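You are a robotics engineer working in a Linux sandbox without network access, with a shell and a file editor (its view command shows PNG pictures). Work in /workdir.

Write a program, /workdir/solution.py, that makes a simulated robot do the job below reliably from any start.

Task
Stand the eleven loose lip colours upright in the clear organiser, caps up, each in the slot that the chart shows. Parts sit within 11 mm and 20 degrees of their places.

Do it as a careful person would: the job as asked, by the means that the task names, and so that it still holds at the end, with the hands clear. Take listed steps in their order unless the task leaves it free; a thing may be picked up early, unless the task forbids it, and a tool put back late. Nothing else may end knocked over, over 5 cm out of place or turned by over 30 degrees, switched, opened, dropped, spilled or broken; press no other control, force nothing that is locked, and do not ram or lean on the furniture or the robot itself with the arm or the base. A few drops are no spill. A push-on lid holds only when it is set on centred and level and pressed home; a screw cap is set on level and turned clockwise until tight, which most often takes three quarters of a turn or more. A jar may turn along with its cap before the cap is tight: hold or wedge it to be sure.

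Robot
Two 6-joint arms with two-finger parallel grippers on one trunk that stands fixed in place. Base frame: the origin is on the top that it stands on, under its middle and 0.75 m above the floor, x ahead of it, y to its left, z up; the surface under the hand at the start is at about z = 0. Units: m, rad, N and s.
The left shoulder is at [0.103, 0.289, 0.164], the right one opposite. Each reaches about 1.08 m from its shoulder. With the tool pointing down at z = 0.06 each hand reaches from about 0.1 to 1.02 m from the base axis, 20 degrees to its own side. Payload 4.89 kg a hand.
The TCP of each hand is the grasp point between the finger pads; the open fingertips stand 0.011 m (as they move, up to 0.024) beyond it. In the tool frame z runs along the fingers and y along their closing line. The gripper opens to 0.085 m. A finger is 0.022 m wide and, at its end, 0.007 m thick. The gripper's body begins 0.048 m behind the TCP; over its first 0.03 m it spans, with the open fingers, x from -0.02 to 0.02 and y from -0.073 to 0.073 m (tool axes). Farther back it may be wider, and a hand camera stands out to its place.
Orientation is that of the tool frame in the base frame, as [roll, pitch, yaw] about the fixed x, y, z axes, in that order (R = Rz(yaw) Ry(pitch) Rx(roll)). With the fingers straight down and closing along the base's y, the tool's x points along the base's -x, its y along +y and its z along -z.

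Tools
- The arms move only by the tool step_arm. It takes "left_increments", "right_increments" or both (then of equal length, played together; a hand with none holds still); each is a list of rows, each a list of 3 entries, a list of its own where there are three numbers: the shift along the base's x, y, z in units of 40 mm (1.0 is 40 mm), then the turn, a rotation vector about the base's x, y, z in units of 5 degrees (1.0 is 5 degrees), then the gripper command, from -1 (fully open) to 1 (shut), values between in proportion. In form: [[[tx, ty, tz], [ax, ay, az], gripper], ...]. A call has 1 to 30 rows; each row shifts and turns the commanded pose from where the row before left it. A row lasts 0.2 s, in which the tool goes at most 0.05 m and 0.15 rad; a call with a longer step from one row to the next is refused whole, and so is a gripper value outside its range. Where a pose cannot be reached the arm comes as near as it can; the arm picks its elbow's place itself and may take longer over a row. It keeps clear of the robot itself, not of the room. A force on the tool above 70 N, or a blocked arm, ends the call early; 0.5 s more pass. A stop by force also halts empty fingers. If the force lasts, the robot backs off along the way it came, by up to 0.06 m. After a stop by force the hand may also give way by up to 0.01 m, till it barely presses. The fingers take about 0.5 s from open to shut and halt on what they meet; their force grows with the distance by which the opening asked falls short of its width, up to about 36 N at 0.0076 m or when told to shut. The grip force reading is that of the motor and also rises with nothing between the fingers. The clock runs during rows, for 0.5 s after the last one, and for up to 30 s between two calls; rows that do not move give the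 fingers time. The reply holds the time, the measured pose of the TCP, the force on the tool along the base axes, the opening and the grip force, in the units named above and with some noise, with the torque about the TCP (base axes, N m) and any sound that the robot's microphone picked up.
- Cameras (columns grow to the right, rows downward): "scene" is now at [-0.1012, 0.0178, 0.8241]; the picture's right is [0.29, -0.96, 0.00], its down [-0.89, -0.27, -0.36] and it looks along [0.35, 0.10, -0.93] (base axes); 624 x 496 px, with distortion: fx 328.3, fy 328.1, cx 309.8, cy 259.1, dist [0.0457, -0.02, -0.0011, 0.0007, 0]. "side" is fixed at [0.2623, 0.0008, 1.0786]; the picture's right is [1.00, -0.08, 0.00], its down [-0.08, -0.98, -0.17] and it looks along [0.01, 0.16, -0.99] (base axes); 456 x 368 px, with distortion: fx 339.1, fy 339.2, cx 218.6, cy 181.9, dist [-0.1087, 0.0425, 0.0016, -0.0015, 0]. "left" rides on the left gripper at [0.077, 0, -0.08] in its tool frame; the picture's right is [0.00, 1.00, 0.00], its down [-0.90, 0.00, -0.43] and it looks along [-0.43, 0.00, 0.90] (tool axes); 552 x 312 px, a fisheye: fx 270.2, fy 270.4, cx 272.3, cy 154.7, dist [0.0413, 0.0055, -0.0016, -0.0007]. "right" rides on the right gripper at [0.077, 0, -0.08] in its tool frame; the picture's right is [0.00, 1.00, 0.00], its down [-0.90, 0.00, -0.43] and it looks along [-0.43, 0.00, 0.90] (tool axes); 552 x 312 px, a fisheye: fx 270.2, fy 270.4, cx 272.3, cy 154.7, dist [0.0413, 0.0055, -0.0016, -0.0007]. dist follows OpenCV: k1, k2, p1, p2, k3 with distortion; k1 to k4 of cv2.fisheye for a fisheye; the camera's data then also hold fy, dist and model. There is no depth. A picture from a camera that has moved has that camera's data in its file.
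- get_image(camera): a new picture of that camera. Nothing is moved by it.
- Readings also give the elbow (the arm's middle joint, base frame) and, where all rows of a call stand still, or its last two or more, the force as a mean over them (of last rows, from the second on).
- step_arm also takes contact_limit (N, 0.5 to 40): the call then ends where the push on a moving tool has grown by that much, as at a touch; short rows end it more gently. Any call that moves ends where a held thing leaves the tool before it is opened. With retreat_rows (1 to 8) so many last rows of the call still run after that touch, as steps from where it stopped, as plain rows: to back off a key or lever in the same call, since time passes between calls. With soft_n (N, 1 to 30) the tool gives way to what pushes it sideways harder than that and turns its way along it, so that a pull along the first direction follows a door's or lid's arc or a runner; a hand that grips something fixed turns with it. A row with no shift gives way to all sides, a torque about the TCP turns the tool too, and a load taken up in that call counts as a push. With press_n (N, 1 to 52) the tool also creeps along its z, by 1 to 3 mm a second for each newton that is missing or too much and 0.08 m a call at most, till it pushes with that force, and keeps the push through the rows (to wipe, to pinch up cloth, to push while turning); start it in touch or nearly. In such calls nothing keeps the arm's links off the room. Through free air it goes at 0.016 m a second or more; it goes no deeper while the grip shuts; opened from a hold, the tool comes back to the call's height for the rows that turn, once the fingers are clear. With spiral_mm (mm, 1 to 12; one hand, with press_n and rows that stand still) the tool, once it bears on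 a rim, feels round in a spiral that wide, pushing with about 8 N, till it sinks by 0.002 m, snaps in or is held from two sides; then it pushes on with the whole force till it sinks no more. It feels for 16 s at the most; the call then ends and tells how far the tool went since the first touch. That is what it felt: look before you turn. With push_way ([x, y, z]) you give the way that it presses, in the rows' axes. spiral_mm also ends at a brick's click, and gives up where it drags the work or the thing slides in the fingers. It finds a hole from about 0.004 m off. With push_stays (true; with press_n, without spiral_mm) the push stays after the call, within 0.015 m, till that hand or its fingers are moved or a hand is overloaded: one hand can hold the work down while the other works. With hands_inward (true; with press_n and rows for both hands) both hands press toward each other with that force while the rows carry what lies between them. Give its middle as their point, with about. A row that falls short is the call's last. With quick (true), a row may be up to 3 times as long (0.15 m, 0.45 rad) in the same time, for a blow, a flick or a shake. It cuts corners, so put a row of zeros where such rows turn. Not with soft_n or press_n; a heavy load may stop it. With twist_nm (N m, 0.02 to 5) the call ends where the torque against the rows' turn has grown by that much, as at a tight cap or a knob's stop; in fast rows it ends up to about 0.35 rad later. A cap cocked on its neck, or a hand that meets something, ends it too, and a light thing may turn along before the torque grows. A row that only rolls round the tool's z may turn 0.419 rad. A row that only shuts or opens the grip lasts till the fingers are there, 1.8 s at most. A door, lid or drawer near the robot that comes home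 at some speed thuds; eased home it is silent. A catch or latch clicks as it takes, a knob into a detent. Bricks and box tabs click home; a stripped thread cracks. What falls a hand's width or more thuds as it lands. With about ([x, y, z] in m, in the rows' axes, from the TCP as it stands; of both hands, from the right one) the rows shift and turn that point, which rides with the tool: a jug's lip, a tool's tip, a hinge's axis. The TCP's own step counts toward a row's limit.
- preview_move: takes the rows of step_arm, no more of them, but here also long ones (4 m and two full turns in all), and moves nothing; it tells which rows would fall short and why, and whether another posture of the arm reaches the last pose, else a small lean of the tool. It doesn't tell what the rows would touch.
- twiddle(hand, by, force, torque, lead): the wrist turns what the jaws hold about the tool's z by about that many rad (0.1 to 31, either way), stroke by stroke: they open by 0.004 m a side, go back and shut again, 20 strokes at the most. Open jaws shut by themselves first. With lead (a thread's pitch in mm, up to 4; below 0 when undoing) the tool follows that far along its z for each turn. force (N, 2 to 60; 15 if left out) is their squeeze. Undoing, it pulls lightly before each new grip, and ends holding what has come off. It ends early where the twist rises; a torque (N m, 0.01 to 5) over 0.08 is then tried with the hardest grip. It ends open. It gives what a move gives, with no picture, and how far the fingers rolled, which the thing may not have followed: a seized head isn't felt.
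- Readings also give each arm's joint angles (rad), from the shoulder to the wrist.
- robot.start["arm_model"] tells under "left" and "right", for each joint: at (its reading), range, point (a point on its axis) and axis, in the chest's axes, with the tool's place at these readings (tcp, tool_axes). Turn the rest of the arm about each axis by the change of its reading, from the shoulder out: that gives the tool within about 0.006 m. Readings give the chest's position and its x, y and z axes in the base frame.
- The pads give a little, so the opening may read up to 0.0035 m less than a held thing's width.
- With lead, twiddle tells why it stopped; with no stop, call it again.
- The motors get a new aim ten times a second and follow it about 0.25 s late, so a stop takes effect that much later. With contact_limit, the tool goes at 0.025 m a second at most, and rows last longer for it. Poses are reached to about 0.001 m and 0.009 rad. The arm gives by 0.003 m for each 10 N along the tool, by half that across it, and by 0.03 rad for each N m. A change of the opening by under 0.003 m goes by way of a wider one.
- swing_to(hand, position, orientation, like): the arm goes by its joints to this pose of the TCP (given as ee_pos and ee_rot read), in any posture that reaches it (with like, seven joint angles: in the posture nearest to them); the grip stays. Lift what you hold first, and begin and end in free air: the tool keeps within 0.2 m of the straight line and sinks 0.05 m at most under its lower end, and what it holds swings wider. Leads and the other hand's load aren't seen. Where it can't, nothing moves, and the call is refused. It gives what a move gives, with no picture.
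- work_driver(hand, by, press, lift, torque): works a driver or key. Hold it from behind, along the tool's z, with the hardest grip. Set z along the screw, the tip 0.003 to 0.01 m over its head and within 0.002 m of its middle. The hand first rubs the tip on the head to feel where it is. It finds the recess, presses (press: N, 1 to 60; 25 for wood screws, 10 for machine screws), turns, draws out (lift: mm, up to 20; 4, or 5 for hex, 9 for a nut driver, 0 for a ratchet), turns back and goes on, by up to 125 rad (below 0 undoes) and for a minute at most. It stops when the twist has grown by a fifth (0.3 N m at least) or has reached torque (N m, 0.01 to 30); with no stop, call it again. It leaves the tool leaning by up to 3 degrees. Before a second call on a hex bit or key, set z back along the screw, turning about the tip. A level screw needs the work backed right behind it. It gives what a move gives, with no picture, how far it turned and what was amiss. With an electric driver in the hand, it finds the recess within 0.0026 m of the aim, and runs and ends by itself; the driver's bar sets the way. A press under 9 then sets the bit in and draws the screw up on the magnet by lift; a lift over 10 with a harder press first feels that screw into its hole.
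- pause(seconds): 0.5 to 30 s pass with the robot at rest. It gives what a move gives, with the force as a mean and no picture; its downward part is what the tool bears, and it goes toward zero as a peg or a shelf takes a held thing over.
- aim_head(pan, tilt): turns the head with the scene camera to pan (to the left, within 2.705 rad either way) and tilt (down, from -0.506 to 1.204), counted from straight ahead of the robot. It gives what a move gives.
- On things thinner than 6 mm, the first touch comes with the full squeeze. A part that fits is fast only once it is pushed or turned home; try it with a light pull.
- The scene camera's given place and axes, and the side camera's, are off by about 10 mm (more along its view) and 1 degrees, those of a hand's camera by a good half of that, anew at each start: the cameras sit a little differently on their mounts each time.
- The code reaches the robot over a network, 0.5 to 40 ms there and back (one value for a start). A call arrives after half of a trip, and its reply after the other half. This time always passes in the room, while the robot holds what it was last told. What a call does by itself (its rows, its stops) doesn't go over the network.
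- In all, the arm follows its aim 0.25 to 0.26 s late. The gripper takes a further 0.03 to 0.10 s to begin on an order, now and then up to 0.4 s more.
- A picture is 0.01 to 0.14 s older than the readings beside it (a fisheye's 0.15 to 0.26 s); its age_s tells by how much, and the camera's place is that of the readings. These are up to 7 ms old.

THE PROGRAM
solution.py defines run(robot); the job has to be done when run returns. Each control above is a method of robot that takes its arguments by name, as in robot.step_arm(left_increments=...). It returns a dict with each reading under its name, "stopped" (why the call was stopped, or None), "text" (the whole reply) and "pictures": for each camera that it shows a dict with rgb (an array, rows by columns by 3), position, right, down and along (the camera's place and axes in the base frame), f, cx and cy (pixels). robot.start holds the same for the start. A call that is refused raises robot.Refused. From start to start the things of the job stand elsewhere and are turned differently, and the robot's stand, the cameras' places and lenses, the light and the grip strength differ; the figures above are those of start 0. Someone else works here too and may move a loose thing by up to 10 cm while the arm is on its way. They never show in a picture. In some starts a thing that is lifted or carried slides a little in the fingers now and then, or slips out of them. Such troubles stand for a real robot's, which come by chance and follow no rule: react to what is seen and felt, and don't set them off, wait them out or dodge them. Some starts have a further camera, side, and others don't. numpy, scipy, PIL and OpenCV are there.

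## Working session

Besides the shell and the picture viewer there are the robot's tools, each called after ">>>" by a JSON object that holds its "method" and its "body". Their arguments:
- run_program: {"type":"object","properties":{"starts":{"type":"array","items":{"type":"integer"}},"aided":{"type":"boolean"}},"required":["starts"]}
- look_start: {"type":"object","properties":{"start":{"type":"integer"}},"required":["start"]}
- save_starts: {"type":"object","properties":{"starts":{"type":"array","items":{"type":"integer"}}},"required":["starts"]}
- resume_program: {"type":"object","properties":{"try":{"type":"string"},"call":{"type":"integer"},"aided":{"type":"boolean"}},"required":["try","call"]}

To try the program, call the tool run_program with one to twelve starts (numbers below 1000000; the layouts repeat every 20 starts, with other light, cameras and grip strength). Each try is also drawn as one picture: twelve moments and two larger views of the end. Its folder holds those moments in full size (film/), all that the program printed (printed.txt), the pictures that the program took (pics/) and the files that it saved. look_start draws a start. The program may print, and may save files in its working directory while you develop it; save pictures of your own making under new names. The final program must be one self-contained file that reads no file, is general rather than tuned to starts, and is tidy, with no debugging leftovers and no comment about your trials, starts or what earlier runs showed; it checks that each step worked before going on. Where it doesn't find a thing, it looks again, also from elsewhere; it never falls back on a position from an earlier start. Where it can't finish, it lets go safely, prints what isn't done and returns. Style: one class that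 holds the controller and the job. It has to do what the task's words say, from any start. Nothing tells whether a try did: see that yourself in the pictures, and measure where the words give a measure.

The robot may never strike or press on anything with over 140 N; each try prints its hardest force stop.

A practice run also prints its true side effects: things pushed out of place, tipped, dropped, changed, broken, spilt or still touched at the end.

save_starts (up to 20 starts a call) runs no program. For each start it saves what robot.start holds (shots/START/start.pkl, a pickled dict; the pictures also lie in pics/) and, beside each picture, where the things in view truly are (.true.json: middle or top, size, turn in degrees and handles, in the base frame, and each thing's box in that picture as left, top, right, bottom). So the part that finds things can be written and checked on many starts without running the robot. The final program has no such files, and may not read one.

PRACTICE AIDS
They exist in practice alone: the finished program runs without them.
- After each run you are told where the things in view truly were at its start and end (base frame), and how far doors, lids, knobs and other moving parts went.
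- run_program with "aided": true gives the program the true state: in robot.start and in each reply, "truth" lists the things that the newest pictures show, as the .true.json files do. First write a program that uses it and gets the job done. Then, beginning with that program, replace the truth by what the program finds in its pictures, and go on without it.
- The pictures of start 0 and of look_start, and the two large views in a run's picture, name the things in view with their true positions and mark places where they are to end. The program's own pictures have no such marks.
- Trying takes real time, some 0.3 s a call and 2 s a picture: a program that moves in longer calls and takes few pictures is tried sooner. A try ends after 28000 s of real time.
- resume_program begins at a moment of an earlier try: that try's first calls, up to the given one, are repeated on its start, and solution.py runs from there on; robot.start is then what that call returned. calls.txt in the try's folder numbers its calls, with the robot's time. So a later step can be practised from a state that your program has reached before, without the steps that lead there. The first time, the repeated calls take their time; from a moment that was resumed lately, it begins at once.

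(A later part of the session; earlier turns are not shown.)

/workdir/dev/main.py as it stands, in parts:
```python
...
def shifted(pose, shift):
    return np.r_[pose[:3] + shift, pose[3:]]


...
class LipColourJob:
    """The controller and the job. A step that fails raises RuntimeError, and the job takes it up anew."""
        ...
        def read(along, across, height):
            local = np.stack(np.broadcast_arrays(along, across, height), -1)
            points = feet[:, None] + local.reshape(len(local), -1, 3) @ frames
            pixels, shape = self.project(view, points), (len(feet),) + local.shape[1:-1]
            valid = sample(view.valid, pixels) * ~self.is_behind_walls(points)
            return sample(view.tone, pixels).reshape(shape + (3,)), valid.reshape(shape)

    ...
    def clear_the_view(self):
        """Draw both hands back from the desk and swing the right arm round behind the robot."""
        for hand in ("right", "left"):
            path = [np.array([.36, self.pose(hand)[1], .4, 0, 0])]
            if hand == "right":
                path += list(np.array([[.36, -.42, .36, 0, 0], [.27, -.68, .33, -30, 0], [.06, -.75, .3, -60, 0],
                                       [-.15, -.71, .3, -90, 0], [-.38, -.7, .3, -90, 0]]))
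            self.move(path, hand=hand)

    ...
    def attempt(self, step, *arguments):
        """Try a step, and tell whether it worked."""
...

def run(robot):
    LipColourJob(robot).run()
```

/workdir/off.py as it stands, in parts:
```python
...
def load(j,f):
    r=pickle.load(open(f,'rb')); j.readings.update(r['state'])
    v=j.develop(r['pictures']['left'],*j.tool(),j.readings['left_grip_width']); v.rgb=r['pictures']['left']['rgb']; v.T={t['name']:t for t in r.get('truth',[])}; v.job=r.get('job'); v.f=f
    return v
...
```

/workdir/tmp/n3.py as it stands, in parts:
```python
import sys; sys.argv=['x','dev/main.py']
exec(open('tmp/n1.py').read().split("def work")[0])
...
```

View /workdir/runs/050_start247/film.png

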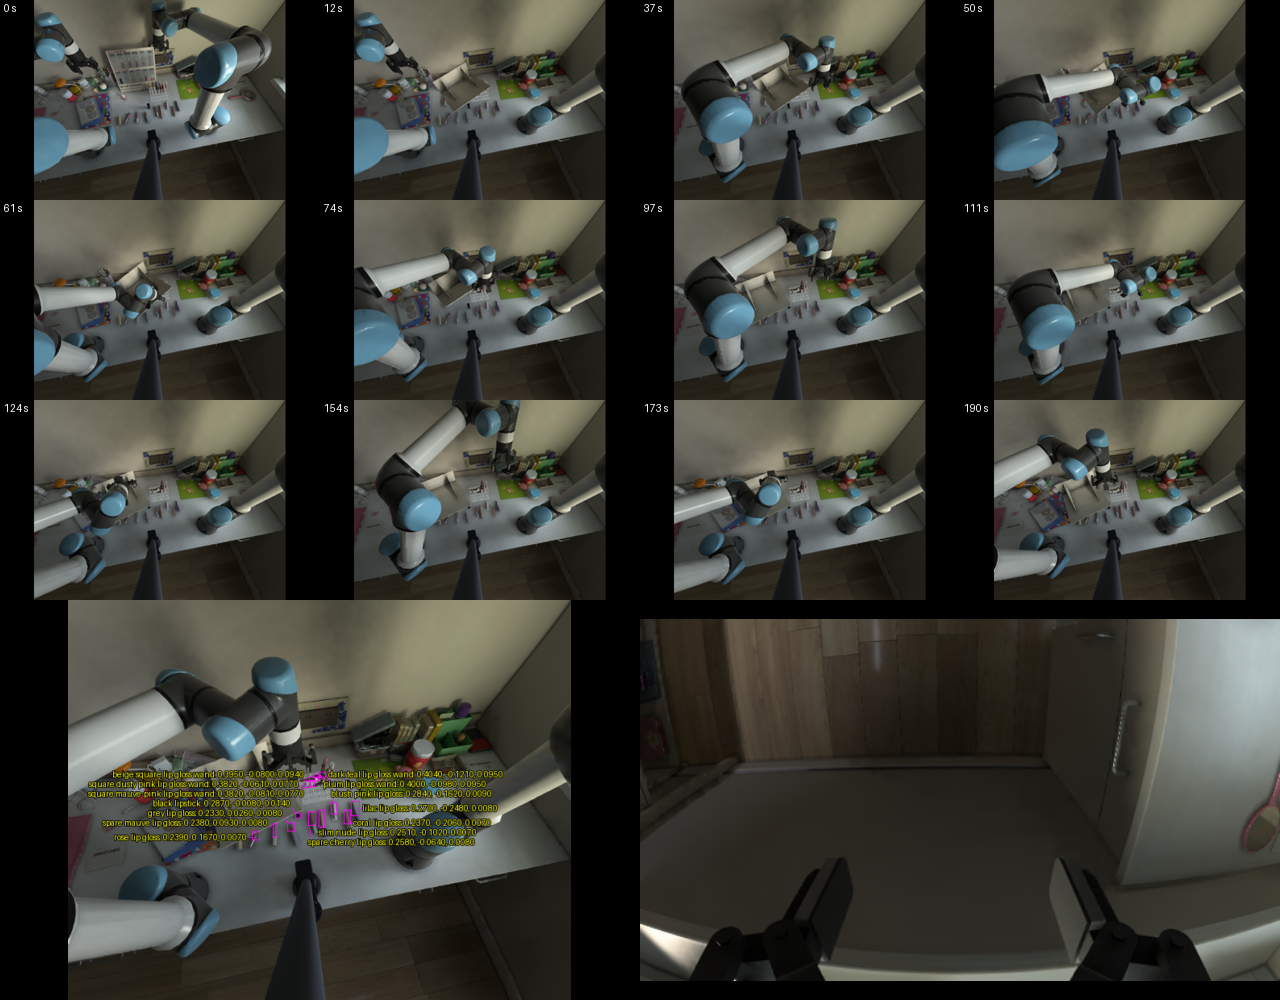

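View /workdir/tmp/m247.png

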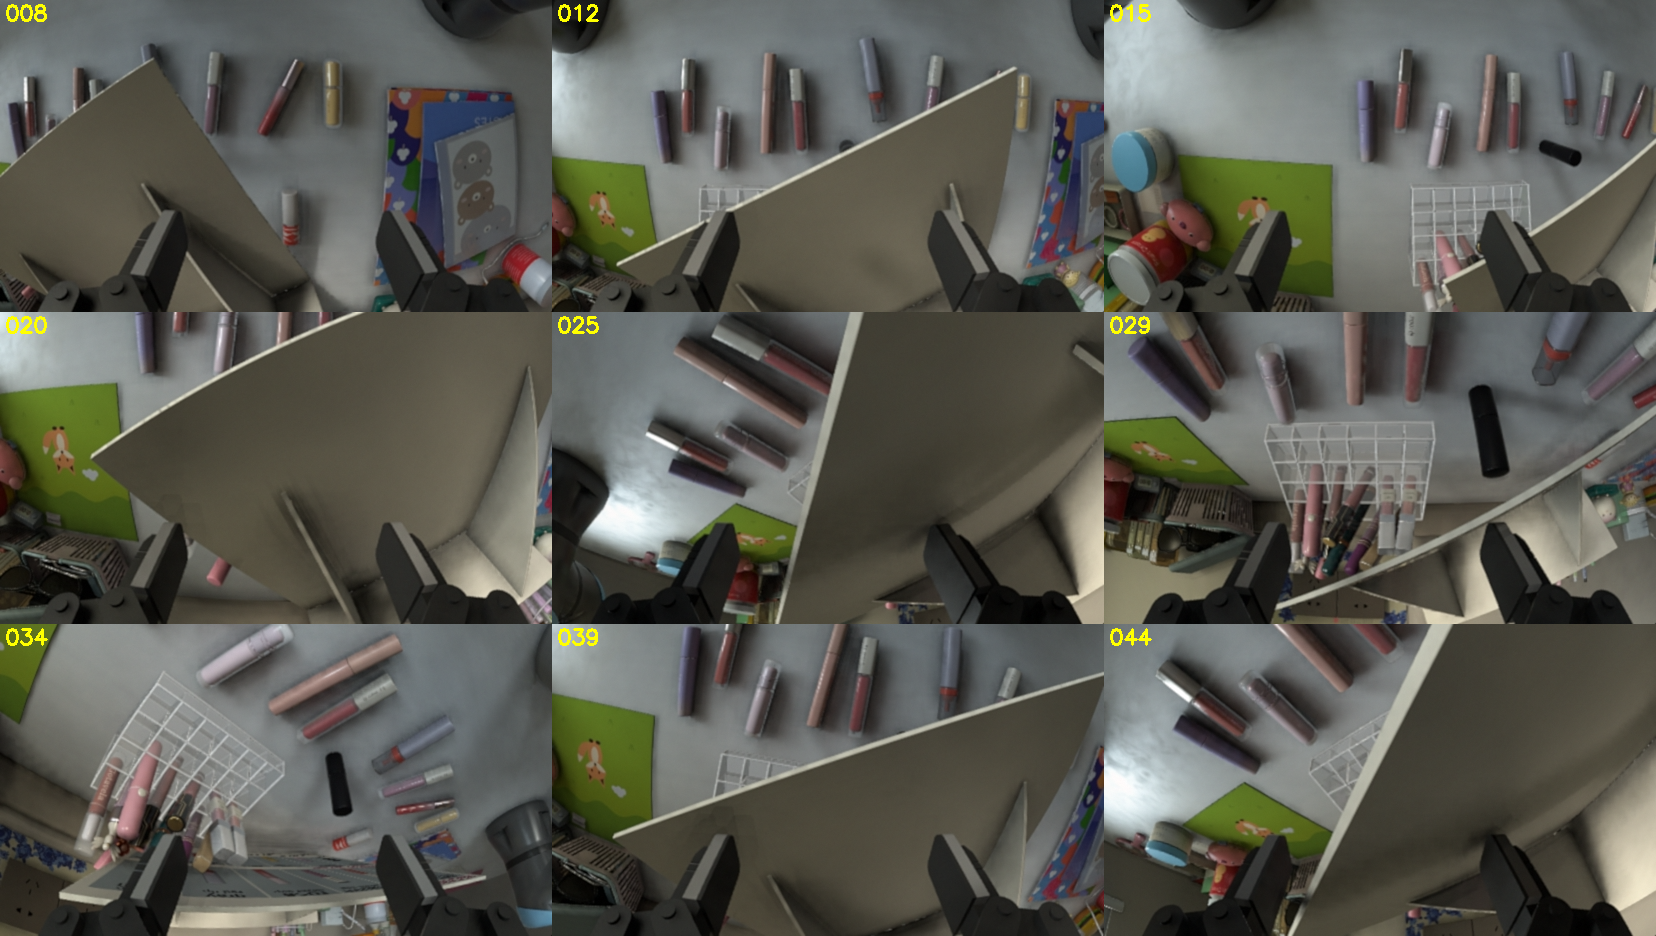

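View /workdir/tmp/final_050.png

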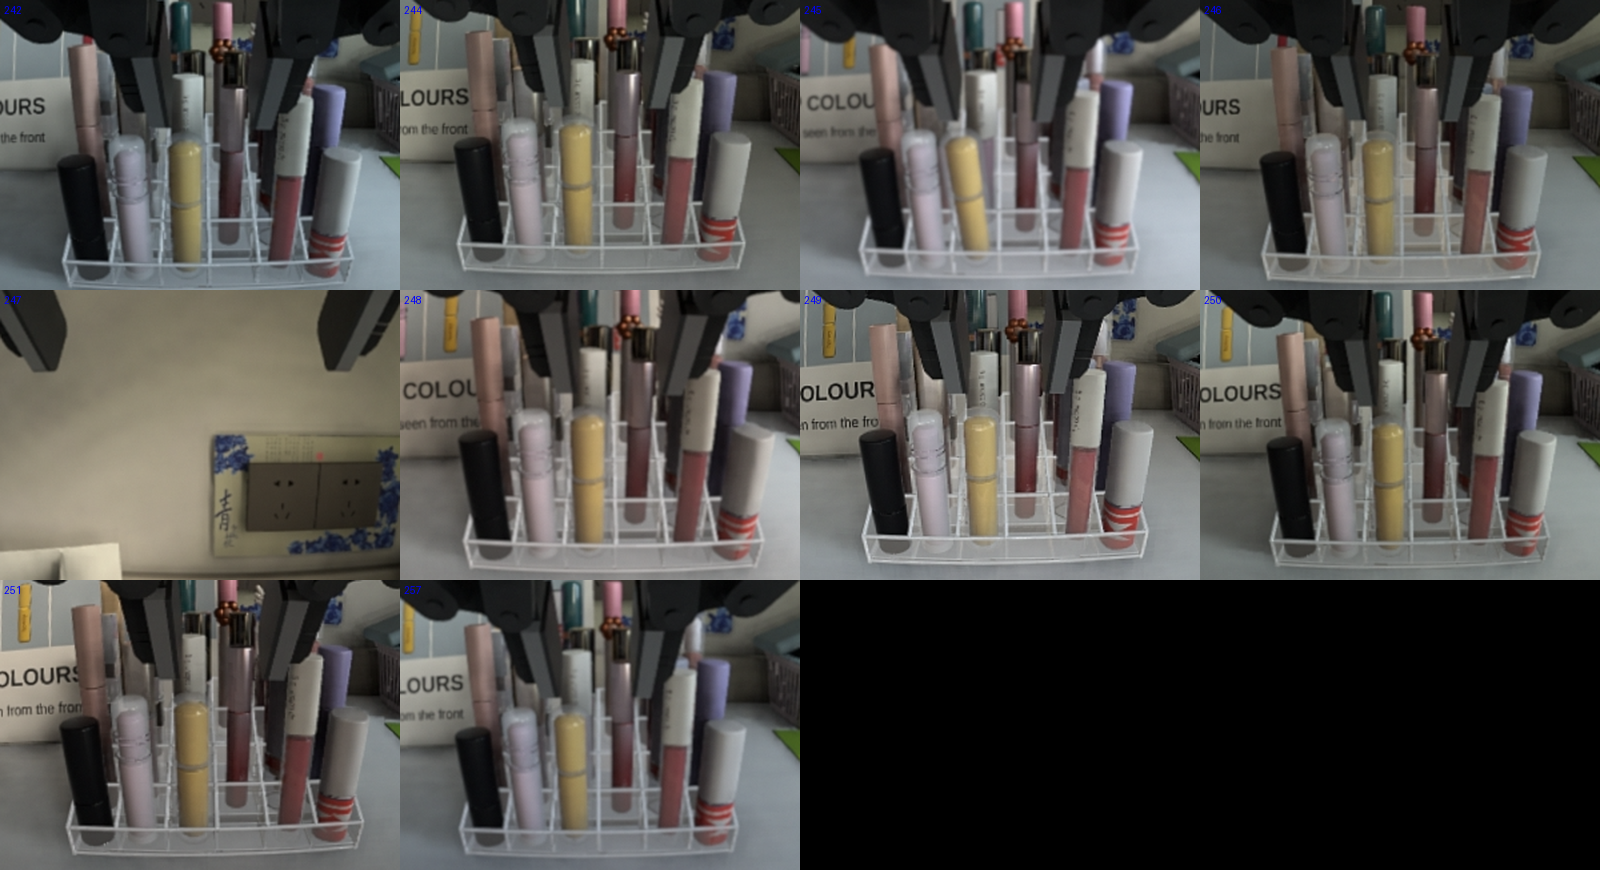

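```bash
cd /workdir && python - <<'EOF'
import json,glob,numpy as np
CA=np.array([[0,1,0],[-.9,0,-.43],[-.43,0,.9]]).T
for h in ('right','left'):
    o={}
    for f in glob.glob(f'runs/*_start*/pics/000_{h}.json'):
        j=json.load(open(f)); R=np.array([j[k] for k in('right','down','along')]).T@CA.T
        p=np.array(j['position'])-R@[.077,0,-.08]
        if p[0]>.25: o[int(f.split('start')[1].split('/')[0])]=np.round(p,3)
    a=np.array(list(o.values())); print(h,len(o),a.min(0),a.max(0),'247:',o[247])
    print([(k,v.tolist()) for k,v in sorted(o.items(),key=lambda kv:-kv[1][1]*(1 if h=='right' else -1))[:12]])
EOF
sed -n 186,230p solution.py
```

```text
right 89 [ 0.389 -0.348  0.254] [0.594 0.016 0.36 ] 247: [ 0.594 -0.148  0.261]
[(191, [0.389, 0.016, 0.337]), (51, [0.473, 0.015, 0.297]), (1, [0.474, -0.002, 0.329]), (11, [0.475, -0.003, 0.272]), (231, [0.474, -0.006, 0.294]), (220, [0.474, -0.013, 0.295]), (251, [0.475, -0.018, 0.297]), (171, [0.473, -0.028, 0.348]), (161, [0.473, -0.045, 0.267]), (180, [0.559, -0.046, 0.345]), (31, [0.471, -0.061, 0.331]), (160, [0.558, -0.066, 0.341])]
left 89 [0.408 0.126 0.252] [0.589 0.555 0.362] 247: [0.462 0.319 0.302]
[(229, [0.458, 0.126, 0.293]), (239, [0.454, 0.138, 0.294]), (234, [0.454, 0.139, 0.35]), (114, [0.543, 0.14, 0.362]), (149, [0.539, 0.156, 0.309]), (225, [0.534, 0.17, 0.272]), (245, [0.534, 0.17, 0.331]), (53, [0.535, 0.17, 0.262]), (168, [0.53, 0.171, 0.286]), (48, [0.532, 0.176, 0.307]), (19, [0.532, 0.177, 0.342]), (174, [0.44, 0.178, 0.257])]
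        return np.r_[place, yaw + 360 * round((wound - yaw) / 360), -pitch]

    @staticmethod
    def subdivide(path, step, turn):
        """Poses in small steps along a path, with a rest at each corner."""
        poses = []
        for a, b in zip(path, path[1:]):
            count = np.ceil(max(np.linalg.norm(b[:3] - a[:3]) / step, np.linalg.norm(b[3:] - a[3:]) / turn))
            poses += list(np.linspace(a, b, int(count) + 1)) if count else []
        return np.array(poses or path[:1])

    def grip_command(self, hand):
        return float(np.clip(1 - 2 * self.opening[hand] / FULL_OPENING, -1, 1))

    def rows(self, path, step, turn, hand="left"):
        poses = self.subdivide([self.pose(hand)] + list(path), step, turn)
        axes = tool_axes(poses[:, 3], poses[:, 4])
        axes[0] = self.tool(hand)[1]
        return [[((b[:3] - a[:3]) / .04).tolist(),
                 (Rotation.from_matrix(new @ old.T).as_rotvec(degrees=True) / 5).tolist(), self.grip_command(hand)]
                for a, b, old, new in zip(poses, poses[1:], axes, axes[1:])]

    def play(self, rows, hand="left", **options):
        """Play rows; tell whether they were stopped, and notice a tube that has gone."""
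        stopped = None
        for first in range(0, len(rows), 30):
            reply = self.robot.step_arm(**{hand + "_increments": rows[first:first + 30]}, **options)
            self.readings.update(reply)
            stopped = reply["stopped"] or "short by" in reply["text"]
            if stopped:
                break
        if self.held and not self.has(self.held.tube):
            tube = self.held.tube
            tube.last_seen = self.held_place()[0] + tube.length / 2 * self.held_place()[1]
            tube.foot = self.held = None
            self.set_opening(2 * tube.radius + RELEASE_PLAY)
            raise RuntimeError(f"the {tube.name} left the fingers")
        return bool(stopped)

    def move(self, path, step=BRISK, hand="left"):
        self.play(self.rows(path, step, 7, hand), hand)
        error = self.pose(hand) - path[-1]
        if np.linalg.norm(error[:3]) > .008 or np.abs(error[3:]).max() > 3:
            raise RuntimeError(f"the {hand} arm did not get where it was sent")
```

View /workdir/runs/050_start247/pics/000_right.png

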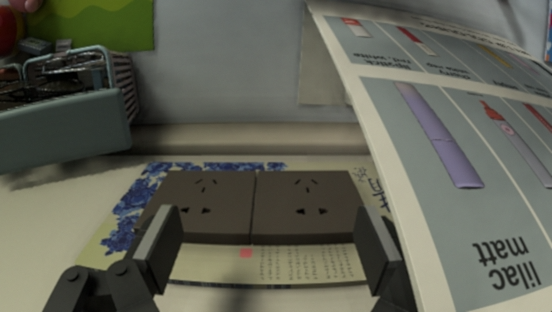

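```bash
cd /workdir && python - <<'EOF'
p='dev/main.py'; s=open(p).read()
a='''        """Draw both hands back from the desk and swing the right arm round behind the robot."""
        for hand in ("right", "left"):
            path = [np.array([.36, self.pose(hand)[1], .4, 0, 0])]
'''
b='''        """Draw both hands back from the desk and swing the right arm round behind the robot. A hand that is
        far ahead may reach behind the chart's edge, so it steps outward first."""
        for hand, outward in (("right", -.05), ("left", .05)):
            pose = self.pose(hand)
            path = [shifted(pose, [-.006, outward, 0])] if pose[0] > .5 and abs(pose[1] - .06) < .3 else []
            path.append(np.array([.36, (path or [pose])[0][1], .4, 0, 0]))
'''
assert s.count(a)==1; s=s.replace(a,b); open('dev/v15.py','w').write(s)
open('solution.py','w').write(s+'''

def run(robot):
    job = LipColourJob(robot)
    print(job.pose("right"), job.pose("left"))
    print(job.attempt(job.clear_the_view), job.pose("right"), job.pose("left"))
''')
EOF
python -c "import solution"; (sleep 560; cd /workdir; grep -q 'print(job.pose' solution.py && cp dev/v14.py solution.py) >/dev/null 2>&1 &
```

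```text
(no output)
```

>>> {"method": "resume_program", "body": {"try": "050_start247", "call": 0}}

```text
refused: call: 1 to 130 in that try
```

```bash
cd /workdir && echo '    raise RuntimeError("opening move only")' >> solution.py
```

```text
(no output)
```

>>> {"method": "run_program", "body": {"starts": [247,53,180,225,149,160], "aided": true}}

```text
start 247: the program crashed; ended at 13 s after 3 calls; force stops 0; side effects: none; picture: runs/051_start247/film.png
truly, at the start (base frame, m): slim nude lip gloss middle [0.251, -0.102, 0.007], turned -94.0 degrees; coral lip gloss middle [0.237, -0.206, 0.007], turned -94.0 degrees; spare mauve lip gloss middle [0.238, 0.093, 0.008], turned -97.0 degrees; rose lip gloss middle [0.239, 0.167, 0.007], turned -117.0 degrees; grey lip gloss middle [0.233, 0.026, 0.008], turned -80.0 degrees; lilac lip gloss middle [0.27, -0.248, 0.008], turned -89.0 degrees; black lipstick middle [0.288, -0.008, 0.014], turned 6.0 degrees; blush pink lip gloss middle [0.284, -0.162, 0.009], turned -98.0 degrees; yellow lip gloss middle [0.234, 0.233, 0.011], turned -88.0 degrees; spare cherry lip gloss middle [0.258, -0.064, 0.008], turned -87.0 degrees; red and white lipstick middle [0.414, 0.187, 0.015], turned -95.0 degrees; grey-blue click pen button middle [0.598, 0.326, 0.168], slid to -0.0 (shut 0.0, open 0.005); mint pen cap middle [0.566, 0.321, 0.13], turned -59.0 degrees; green-capped pen cap middle [0.552, 0.292, 0.123], turned -59.0 degrees; white and lime pen button middle [0.614, 0.313, 0.166], slid to -0.0 (shut 0.0, open 0.005); grey-capped pen cap middle [0.557, 0.276, 0.119], turned -59.0 degrees
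truly, at the end (base frame, m): slim nude lip gloss middle [0.251, -0.102, 0.007], turned -94.0 degrees; coral lip gloss middle [0.237, -0.206, 0.007], turned -94.0 degrees; spare mauve lip gloss middle [0.238, 0.093, 0.008], turned -97.0 degrees; rose lip gloss middle [0.239, 0.167, 0.007], turned -117.0 degrees; grey lip gloss middle [0.233, 0.026, 0.008], turned -80.0 degrees; lilac lip gloss middle [0.27, -0.248, 0.008], turned -89.0 degrees; black lipstick middle [0.288, -0.008, 0.014], turned 6.0 degrees; blush pink lip gloss middle [0.284, -0.162, 0.009], turned -98.0 degrees; yellow lip gloss middle [0.234, 0.233, 0.011], turned -88.0 degrees; spare cherry lip gloss middle [0.258, -0.064, 0.008], turned -87.0 degrees; red and white lipstick middle [0.414, 0.187, 0.015], turned -95.0 degrees; grey-blue click pen button middle [0.598, 0.326, 0.168], slid to -0.0 (shut 0.0, open 0.005); green-capped pen cap middle [0.552, 0.292, 0.123], turned -59.0 degrees; mint pen cap middle [0.566, 0.321, 0.13], turned -59.0 degrees; grey-capped pen cap middle [0.557, 0.276, 0.119], turned -59.0 degrees; white and lime pen button middle [0.614, 0.313, 0.166], slid to -0.0 (shut 0.0, open 0.005)
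truly, parts that move: grey-blue click pen button slides from 0 (shut) to 5 (open) mm: -0 at the start, -0 to -0 on the way, -0 at the end; white and lime pen button slides from 0 (shut) to 5 (open) mm: -0 at the start, -0 to -0 on the way, -0 at the end
[ 0.5941     -0.1488      0.2614     -0.03395655 -0.        ] [ 0.4614      0.3194      0.3015     -0.02333923  0.11459156]
True [ -0.3801      -0.6996       0.2992     -89.87373883  -0.11459156] [ 0.359       0.3198      0.4002     -0.02333923  0.2864789 ]
Traceback (most recent call last):
  File "solution.py", line 1634, in run
    raise RuntimeError("opening move only")
RuntimeError: opening move only

start 53: the program crashed; ended at 14 s after 3 calls; force stops 0; side effects: none; picture: runs/051_start53/film.png
truly, at the start (base frame, m): slim nude lip gloss middle [0.245, -0.166, 0.007], turned -90.0 degrees; coral lip gloss middle [0.248, -0.249, 0.007], turned -93.0 degrees; spare mauve lip gloss middle [0.231, 0.041, 0.008], turned -80.0 degrees; rose lip gloss middle [0.252, 0.103, 0.007], turned -100.0 degrees; grey lip gloss middle [0.245, -0.024, 0.008], turned -104.0 degrees; lilac lip gloss middle [0.231, -0.31, 0.008], turned -93.0 degrees; black lipstick middle [0.311, -0.05, 0.014], turned -167.0 degrees; blush pink lip gloss middle [0.23, -0.207, 0.009], turned -98.0 degrees; yellow lip gloss middle [0.237, 0.161, 0.011], turned -91.0 degrees; spare cherry lip gloss middle [0.239, -0.114, 0.008], turned -111.0 degrees; red and white lipstick middle [0.399, 0.129, 0.015], turned -137.0 degrees; lilac highlighter pen cap middle [0.57, 0.215, 0.123], turned -58.0 degrees; grey-capped pen cap middle [0.557, 0.226, 0.119], turned -59.0 degrees; green-capped pen cap middle [0.552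, 0.242, 0.123], turned -59.0 degrees; grey-blue click pen button middle [0.598, 0.276, 0.168], slid to -0.0 (shut 0.0, open 0.005); white and lime pen button middle [0.614, 0.263, 0.166], slid to -0.0 (shut 0.0, open 0.005)
truly, at the end (base frame, m): slim nude lip gloss middle [0.245, -0.166, 0.007], turned -90.0 degrees; coral lip gloss middle [0.248, -0.249, 0.007], turned -93.0 degrees; spare mauve lip gloss middle [0.231, 0.041, 0.008], turned -80.0 degrees; rose lip gloss middle [0.252, 0.103, 0.007], turned -100.0 degrees; grey lip gloss middle [0.245, -0.024, 0.008], turned -104.0 degrees; lilac lip gloss middle [0.231, -0.31, 0.008], turned -93.0 degrees; black lipstick middle [0.311, -0.05, 0.014], turned -167.0 degrees; blush pink lip gloss middle [0.23, -0.207, 0.009], turned -98.0 degrees; yellow lip gloss middle [0.237, 0.161, 0.011], turned -91.0 degrees; spare cherry lip gloss middle [0.239, -0.114, 0.008], turned -111.0 degrees; red and white lipstick middle [0.399, 0.129, 0.015], turned -137.0 degrees; green-capped pen cap middle [0.552, 0.242, 0.123], turned -59.0 degrees; grey-blue click pen button middle [0.598, 0.276, 0.168], slid to -0.0 (shut 0.0, open 0.005); grey-capped pen cap middle [0.557, 0.226, 0.119], turned -59.0 degrees; mint pen cap middle [0.566, 0.271, 0.13], turned -59.0 degrees; lilac highlighter pen cap middle [0.57, 0.215, 0.123], turned -58.0 degrees
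truly, parts that move: grey-blue click pen button slides from 0 (shut) to 5 (open) mm: -0 at the start, -0 to -0 on the way, -0 at the end; white and lime pen button slides from 0 (shut) to 5 (open) mm: -0 at the start, -0 to -0 on the way, -0 at the end
[ 0.5163     -0.2198      0.2744     -0.03395655 -0.        ] [ 0.5347      0.1697      0.2621     -0.03395655 -0.        ]
True [ -0.3804      -0.7006       0.3014     -89.93103461   0.11459156] [0.3593     0.2217     0.4018     0.03395655 0.17188734]
Traceback (most recent call last):
  File "solution.py", line 1634, in run
    raise RuntimeError("opening move only")
RuntimeError: opening move only

start 180: the program crashed; ended at 14 s after 3 calls; force stops 0; side effects: none; picture: runs/051_start180/film.png
truly, at the start (base frame, m): slim nude lip gloss middle [0.263, -0.059, 0.007], turned -83.0 degrees; coral lip gloss middle [0.273, -0.154, 0.007], turned -78.0 degrees; spare mauve lip gloss middle [0.226, 0.137, 0.008], turned -103.0 degrees; rose lip gloss middle [0.243, 0.231, 0.007], turned -79.0 degrees; grey lip gloss middle [0.273, 0.089, 0.008], turned -81.0 degrees; lilac lip gloss middle [0.226, -0.218, 0.008], turned -109.0 degrees; black lipstick middle [0.215, 0.032, 0.014], turned 130.0 degrees; blush pink lip gloss middle [0.244, -0.101, 0.009], turned -89.0 degrees; yellow lip gloss middle [0.23, 0.285, 0.011], turned -98.0 degrees; spare cherry lip gloss middle [0.258, -0.014, 0.008], turned -83.0 degrees; red and white lipstick middle [0.336, 0.19, 0.015], turned -33.0 degrees; grey-blue click pen button middle [0.598, 0.376, 0.168], slid to -0.0 (shut 0.0, open 0.005); white and lime pen button middle [0.614, 0.363, 0.166], slid to -0.0 (shut 0.0, open 0.005); lamp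 head middle [0.55, 0.67, 0.153], turned to -0.1 degrees (shut -15.0, open 50.0); mint pen cap middle [0.566, 0.371, 0.13], turned -59.0 degrees; short black pen cap middle [0.581, 0.375, 0.123], turned -58.0 degrees
truly, at the end (base frame, m): slim nude lip gloss middle [0.263, -0.059, 0.007], turned -83.0 degrees; coral lip gloss middle [0.273, -0.154, 0.007], turned -78.0 degrees; spare mauve lip gloss middle [0.226, 0.137, 0.008], turned -103.0 degrees; rose lip gloss middle [0.243, 0.231, 0.007], turned -79.0 degrees; grey lip gloss middle [0.273, 0.089, 0.008], turned -81.0 degrees; lilac lip gloss middle [0.226, -0.218, 0.008], turned -109.0 degrees; black lipstick middle [0.215, 0.032, 0.014], turned 130.0 degrees; blush pink lip gloss middle [0.244, -0.101, 0.009], turned -89.0 degrees; yellow lip gloss middle [0.23, 0.285, 0.011], turned -98.0 degrees; spare cherry lip gloss middle [0.258, -0.014, 0.008], turned -83.0 degrees; red and white lipstick middle [0.336, 0.19, 0.015], turned -33.0 degrees; lamp head middle [0.55, 0.67, 0.153], turned to -0.1 degrees (shut -15.0, open 50.0); canister lid middle [0.494, 0.668, 0.108], turned -30.0 degrees; grey-blue click pen button middle [0.598, 0.376, 0.168], slid to -0.0 (shut 0.0, open 0.005); mint pen cap middle [0.566, 0.371, 0.13], turned -59.0 degrees; green-capped pen cap middle [0.552, 0.342, 0.123], turned -59.0 degrees
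truly, parts that move: grey-blue click pen button slides from 0 (shut) to 5 (open) mm: -0 at the start, -0 to -0 on the way, -0 at the end; white and lime pen button slides from 0 (shut) to 5 (open) mm: -0 at the start, -0 to -0 on the way, -0 at the end; lamp head turns from -15 (shut) to 50 (open) degrees: -0.1 at the start, -0.1 to -0.1 on the way, -0.1 at the end
[ 5.59500000e-01 -4.50000000e-02  3.45500000e-01 -3.39565494e-02
 -1.27222187e-14] [ 0.5813      0.5122      0.3376     -0.03395655 -0.        ]
True [-3.79500000e-01 -6.99600000e-01  3.00000000e-01 -9.01029219e+01
 -1.27222187e-14] [0.3602     0.5118     0.3989     0.02333923 0.2864789 ]
Traceback (most recent call last):
  File "solution.py", line 1634, in run
    raise RuntimeError("opening move only")
RuntimeError: opening move only

start 225: the program crashed; ended at 13 s after 3 calls; force stops 0; side effects: none; picture: runs/051_start225/film.png
truly, at the start (base frame, m): slim nude lip gloss middle [0.274, -0.166, 0.007], turned -107.0 degrees; coral lip gloss middle [0.266, -0.256, 0.007], turned -75.0 degrees; spare mauve lip gloss middle [0.251, 0.034, 0.008], turned -85.0 degrees; rose lip gloss middle [0.246, 0.109, 0.007], turned -112.0 degrees; grey lip gloss middle [0.233, -0.032, 0.008], turned -106.0 degrees; lilac lip gloss middle [0.258, -0.313, 0.008], turned -91.0 degrees; black lipstick middle [0.302, -0.057, 0.014], turned 52.0 degrees; blush pink lip gloss middle [0.28, -0.215, 0.009], turned -89.0 degrees; yellow lip gloss middle [0.216, 0.186, 0.011], turned -83.0 degrees; spare cherry lip gloss middle [0.26, -0.114, 0.008], turned -92.0 degrees; red and white lipstick middle [0.349, 0.171, 0.015], turned -46.0 degrees; lilac highlighter pen cap middle [0.57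, 0.215, 0.123], turned -58.0 degrees; grey-capped pen cap middle [0.557, 0.226, 0.119], turned -59.0 degrees; grey-blue click pen button middle [0.598, 0.276, 0.168], slid to -0.0 (shut 0.0, open 0.005); green-capped pen cap middle [0.552, 0.242, 0.123], turned -59.0 degrees; black gel pen cap middle [0.615, 0.23, 0.138], turned -59.0 degrees
truly, at the end (base frame, m): slim nude lip gloss middle [0.274, -0.166, 0.007], turned -107.0 degrees; coral lip gloss middle [0.266, -0.256, 0.007], turned -75.0 degrees; spare mauve lip gloss middle [0.251, 0.034, 0.008], turned -85.0 degrees; rose lip gloss middle [0.246, 0.109, 0.007], turned -112.0 degrees; grey lip gloss middle [0.233, -0.032, 0.008], turned -106.0 degrees; lilac lip gloss middle [0.258, -0.313, 0.008], turned -91.0 degrees; black lipstick middle [0.302, -0.057, 0.014], turned 52.0 degrees; blush pink lip gloss middle [0.28, -0.215, 0.009], turned -89.0 degrees; yellow lip gloss middle [0.216, 0.186, 0.011], turned -83.0 degrees; spare cherry lip gloss middle [0.26, -0.114, 0.008], turned -92.0 degrees; red and white lipstick middle [0.349, 0.171, 0.015], turned -46.0 degrees; green-capped pen cap middle [0.552, 0.242, 0.123], turned -59.0 degrees; grey-blue click pen button middle [0.598, 0.276, 0.168], slid to -0.0 (shut 0.0, open 0.005); grey-capped pen cap middle [0.557, 0.226, 0.119], turned -59.0 degrees; mint pen cap middle [0.566, 0.271, 0.13], turned -59.0 degrees; lilac highlighter pen cap middle [0.57, 0.215, 0.123], turned -58.0 degrees
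truly, parts that move: grey-blue click pen button slides from 0 (shut) to 5 (open) mm: -0 at the start, -0 to -0 on the way, -0 at the end
[ 0.516      -0.2204      0.3225      0.03395655 -0.        ] [ 5.34700000e-01  1.70100000e-01  2.71500000e-01 -3.39565494e-02
 -1.27222187e-14]
True [ -0.3803     -0.6998      0.3005    -90.2175135  -0.       ] [ 0.3596      0.22        0.4014     -0.03395655  0.22918312]
Traceback (most recent call last):
  File "solution.py", line 1634, in run
    raise RuntimeError("opening move only")
RuntimeError: opening move only

start 149: the program crashed; ended at 13 s after 3 calls; force stops 0; side effects: none; picture: runs/051_start149/film.png
truly, at the start (base frame, m): slim nude lip gloss middle [0.237, -0.17, 0.007], turned -92.0 degrees; coral lip gloss middle [0.228, -0.266, 0.007], turned -79.0 degrees; spare mauve lip gloss middle [0.226, 0.036, 0.008], turned -93.0 degrees; rose lip gloss middle [0.232, 0.111, 0.007], turned -90.0 degrees; grey lip gloss middle [0.249, -0.024, 0.008], turned -98.0 degrees; lilac lip gloss middle [0.248, -0.326, 0.008], turned -88.0 degrees; black lipstick middle [0.27, -0.068, 0.014], turned 134.0 degrees; blush pink lip gloss middle [0.287, -0.217, 0.009], turned -79.0 degrees; yellow lip gloss middle [0.22, 0.164, 0.011], turned -91.0 degrees; spare cherry lip gloss middle [0.259, -0.13, 0.008], turned -101.0 degrees; red and white lipstick middle [0.326, 0.151, 0.015], turned 48.0 degrees; pink rosette lip gloss wand middle [0.427, -0.174, 0.102], turned -90.0 degrees; brick-red lip gloss wand middle [0.428, -0.23, 0.095], turned -90.0 degrees; dark teal lip gloss wand middle [0.427, -0.147, 0.103], turned -90.0 degrees; lilac highlighter pen cap middle [0.57, 0.215, 0.123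], turned -58.0 degrees; white and lime pen button middle [0.614, 0.263, 0.166], slid to -0.0 (shut 0.0, open 0.005)
truly, at the end (base frame, m): slim nude lip gloss middle [0.237, -0.17, 0.007], turned -92.0 degrees; coral lip gloss middle [0.228, -0.266, 0.007], turned -79.0 degrees; spare mauve lip gloss middle [0.226, 0.036, 0.008], turned -93.0 degrees; rose lip gloss middle [0.232, 0.111, 0.007], turned -90.0 degrees; grey lip gloss middle [0.249, -0.024, 0.008], turned -98.0 degrees; lilac lip gloss middle [0.248, -0.326, 0.008], turned -88.0 degrees; black lipstick middle [0.27, -0.068, 0.014], turned 134.0 degrees; blush pink lip gloss middle [0.287, -0.217, 0.009], turned -79.0 degrees; yellow lip gloss middle [0.22, 0.164, 0.011], turned -91.0 degrees; spare cherry lip gloss middle [0.259, -0.13, 0.008], turned -101.0 degrees; red and white lipstick middle [0.326, 0.151, 0.015], turned 48.0 degrees; green-capped pen cap middle [0.552, 0.242, 0.123], turned -59.0 degrees; grey-blue click pen button middle [0.598, 0.276, 0.168], slid to -0.0 (shut 0.0, open 0.005); grey-capped pen cap middle [0.557, 0.226, 0.119], turned -59.0 degrees; mint pen cap middle [0.566, 0.271, 0.13], turned -59.0 degrees; lilac highlighter pen cap middle [0.57, 0.215, 0.123], turned -58.0 degrees
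truly, parts that move: white and lime pen button slides from 0 (shut) to 5 (open) mm: -0 at the start, -0 to -0 on the way, -0 at the end; grey-blue click pen button slides from 0 (shut) to 5 (open) mm: -0 at the start, -0 to -0 on the way, -0 at the end
[ 0.5159     -0.2203      0.2784      0.03395655 -0.        ] [ 5.39100000e-01  1.55600000e-01  3.09100000e-01  3.39565494e-02
 -1.27222187e-14]
True [ -0.3777      -0.7001       0.296      -89.98833038   0.11459156] [ 0.3628      0.2054      0.4011     -0.03395655  0.22918312]
Traceback (most recent call last):
  File "solution.py", line 1634, in run
    raise RuntimeError("opening move only")
RuntimeError: opening move only

start 160: the program crashed; ended at 14 s after 3 calls; force stops 0; side effects: none; picture: runs/051_start160/film.png
truly, at the start (base frame, m): slim nude lip gloss middle [0.263, -0.059, 0.007], turned -83.0 degrees; coral lip gloss middle [0.273, -0.154, 0.007], turned -78.0 degrees; spare mauve lip gloss middle [0.226, 0.137, 0.008], turned -103.0 degrees; rose lip gloss middle [0.243, 0.231, 0.007], turned -79.0 degrees; grey lip gloss middle [0.273, 0.089, 0.008], turned -81.0 degrees; lilac lip gloss middle [0.226, -0.218, 0.008], turned -109.0 degrees; black lipstick middle [0.215, 0.032, 0.014], turned 130.0 degrees; blush pink lip gloss middle [0.244, -0.101, 0.009], turned -89.0 degrees; yellow lip gloss middle [0.23, 0.285, 0.011], turned -98.0 degrees; spare cherry lip gloss middle [0.258, -0.014, 0.008], turned -83.0 degrees; red and white lipstick middle [0.336, 0.19, 0.015], turned -33.0 degrees; grey-blue click pen button middle [0.598, 0.376, 0.168], slid to -0.0 (shut 0.0, open 0.005); white and lime pen button middle [0.614, 0.363, 0.166], slid to -0.0 (shut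 0.0, open 0.005); mint pen cap middle [0.566, 0.371, 0.13], turned -59.0 degrees; gold pen cap middle [0.618, 0.346, 0.148], turned -59.0 degrees; short black pen cap middle [0.581, 0.375, 0.123], turned -58.0 degrees
truly, at the end (base frame, m): slim nude lip gloss middle [0.263, -0.059, 0.007], turned -83.0 degrees; coral lip gloss middle [0.273, -0.154, 0.007], turned -78.0 degrees; spare mauve lip gloss middle [0.226, 0.137, 0.008], turned -103.0 degrees; rose lip gloss middle [0.243, 0.231, 0.007], turned -79.0 degrees; grey lip gloss middle [0.273, 0.089, 0.008], turned -81.0 degrees; lilac lip gloss middle [0.226, -0.218, 0.008], turned -109.0 degrees; black lipstick middle [0.215, 0.032, 0.014], turned 130.0 degrees; blush pink lip gloss middle [0.244, -0.101, 0.009], turned -89.0 degrees; yellow lip gloss middle [0.23, 0.285, 0.011], turned -98.0 degrees; spare cherry lip gloss middle [0.258, -0.014, 0.008], turned -83.0 degrees; red and white lipstick middle [0.336, 0.19, 0.015], turned -33.0 degrees; grey-blue click pen button middle [0.598, 0.376, 0.168], slid to -0.0 (shut 0.0, open 0.005); mint pen cap middle [0.566, 0.371, 0.13], turned -59.0 degrees; green-capped pen cap middle [0.552, 0.342, 0.123], turned -59.0 degrees; white and lime pen button middle [0.614, 0.363, 0.166], slid to -0.0 (shut 0.0, open 0.005); grey-capped pen cap middle [0.557, 0.326, 0.119], turned -59.0 degrees
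truly, parts that move: grey-blue click pen button slides from 0 (shut) to 5 (open) mm: -0 at the start, -0 to -0 on the way, -0 at the end; white and lime pen button slides from 0 (shut) to 5 (open) mm: -0 at the start, -0 to -0 on the way, -0 at the end
[ 5.57100000e-01 -6.61000000e-02  3.40800000e-01 -3.39565494e-02
 -1.27222187e-14] [ 0.5692      0.4296      0.2801      0.02333923 -0.        ]
True [ -0.3821      -0.7018       0.2989     -89.70185149   0.11459156] [ 0.3585      0.4299      0.4013     -0.02333923  0.2864789 ]
Traceback (most recent call last):
  File "solution.py", line 1634, in run
    raise RuntimeError("opening move only")
RuntimeError: opening move only
```

```bash
cd /workdir && cp dev/v15.py solution.py && cp dev/v15.py dev/main.py && python -c "import solution" && diff dev/v14.py solution.py; awk 'length>120' solution.py; tail -4 solution.py; grep -c "^def run\|^class " solution.py; python - <<'EOF'
import glob
from PIL import Image,ImageDraw
M=Image.new('RGB',(1500,800))
for k,d in enumerate(sorted(glob.glob('runs/051_start*'))):
    im=Image.open(d+'/film.png').convert('RGB').crop((68,600,568,1000)); ImageDraw.Draw(im).text((4,4),d,fill='cyan'); M.paste(im,(k%3*500,k//3*400))
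M.save('tmp/m051.png')
EOF
```

```text
1526,1528c1526,1531
<         """Draw both hands back from the desk and swing the right arm round behind the robot."""
<         for hand in ("right", "left"):
<             path = [np.array([.36, self.pose(hand)[1], .4, 0, 0])]
---
>         """Draw both hands back from the desk and swing the right arm round behind the robot. A hand that is
>         far ahead may reach behind the chart's edge, so it steps outward first."""
>         for hand, outward in (("right", -.05), ("left", .05)):
>             pose = self.pose(hand)
>             path = [shifted(pose, [-.006, outward, 0])] if pose[0] > .5 and abs(pose[1] - .06) < .3 else []
>             path.append(np.array([.36, (path or [pose])[0][1], .4, 0, 0]))


def run(robot):
    LipColourJob(robot).run()
2
```

View /workdir/tmp/m051.png

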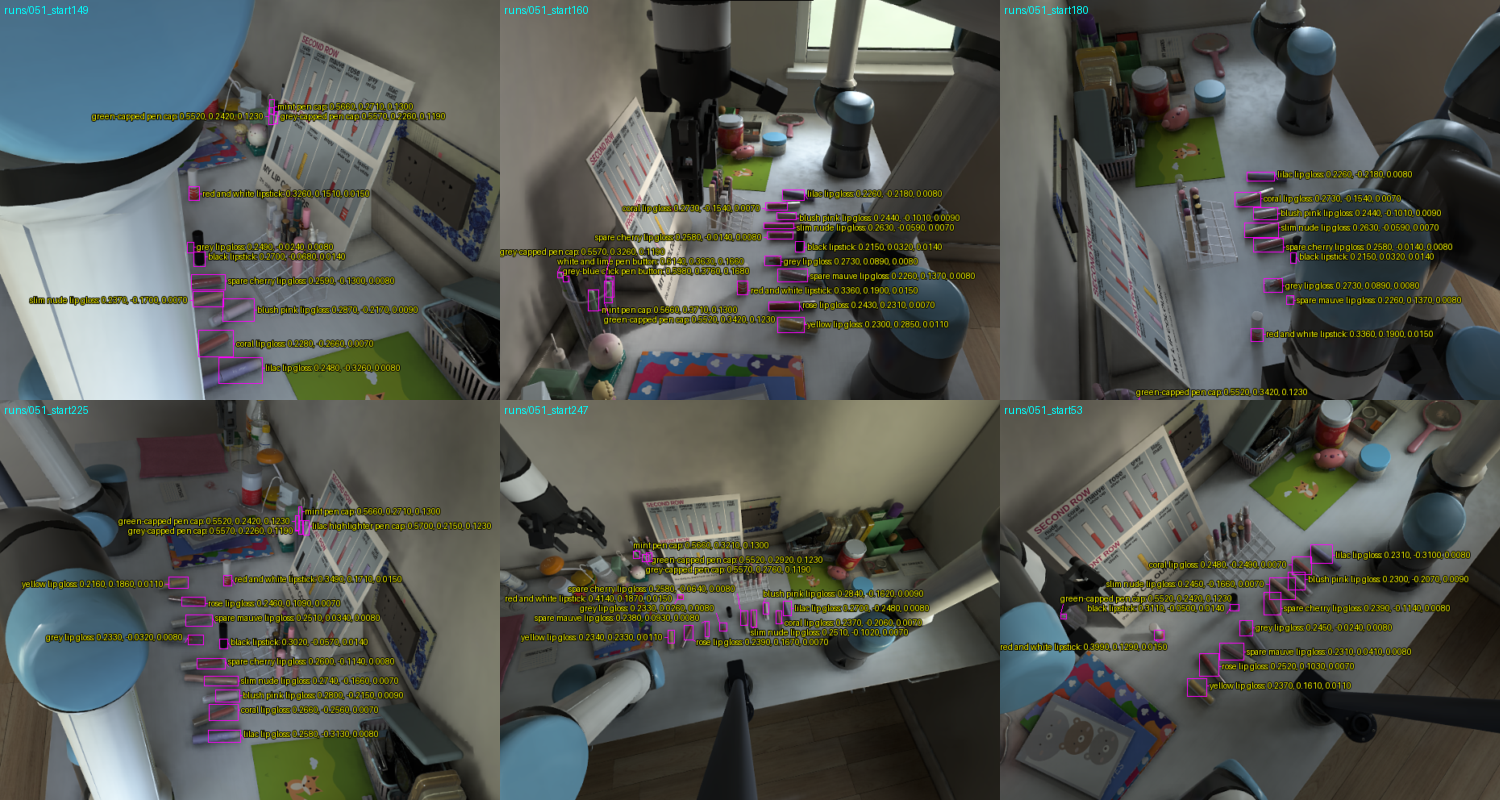

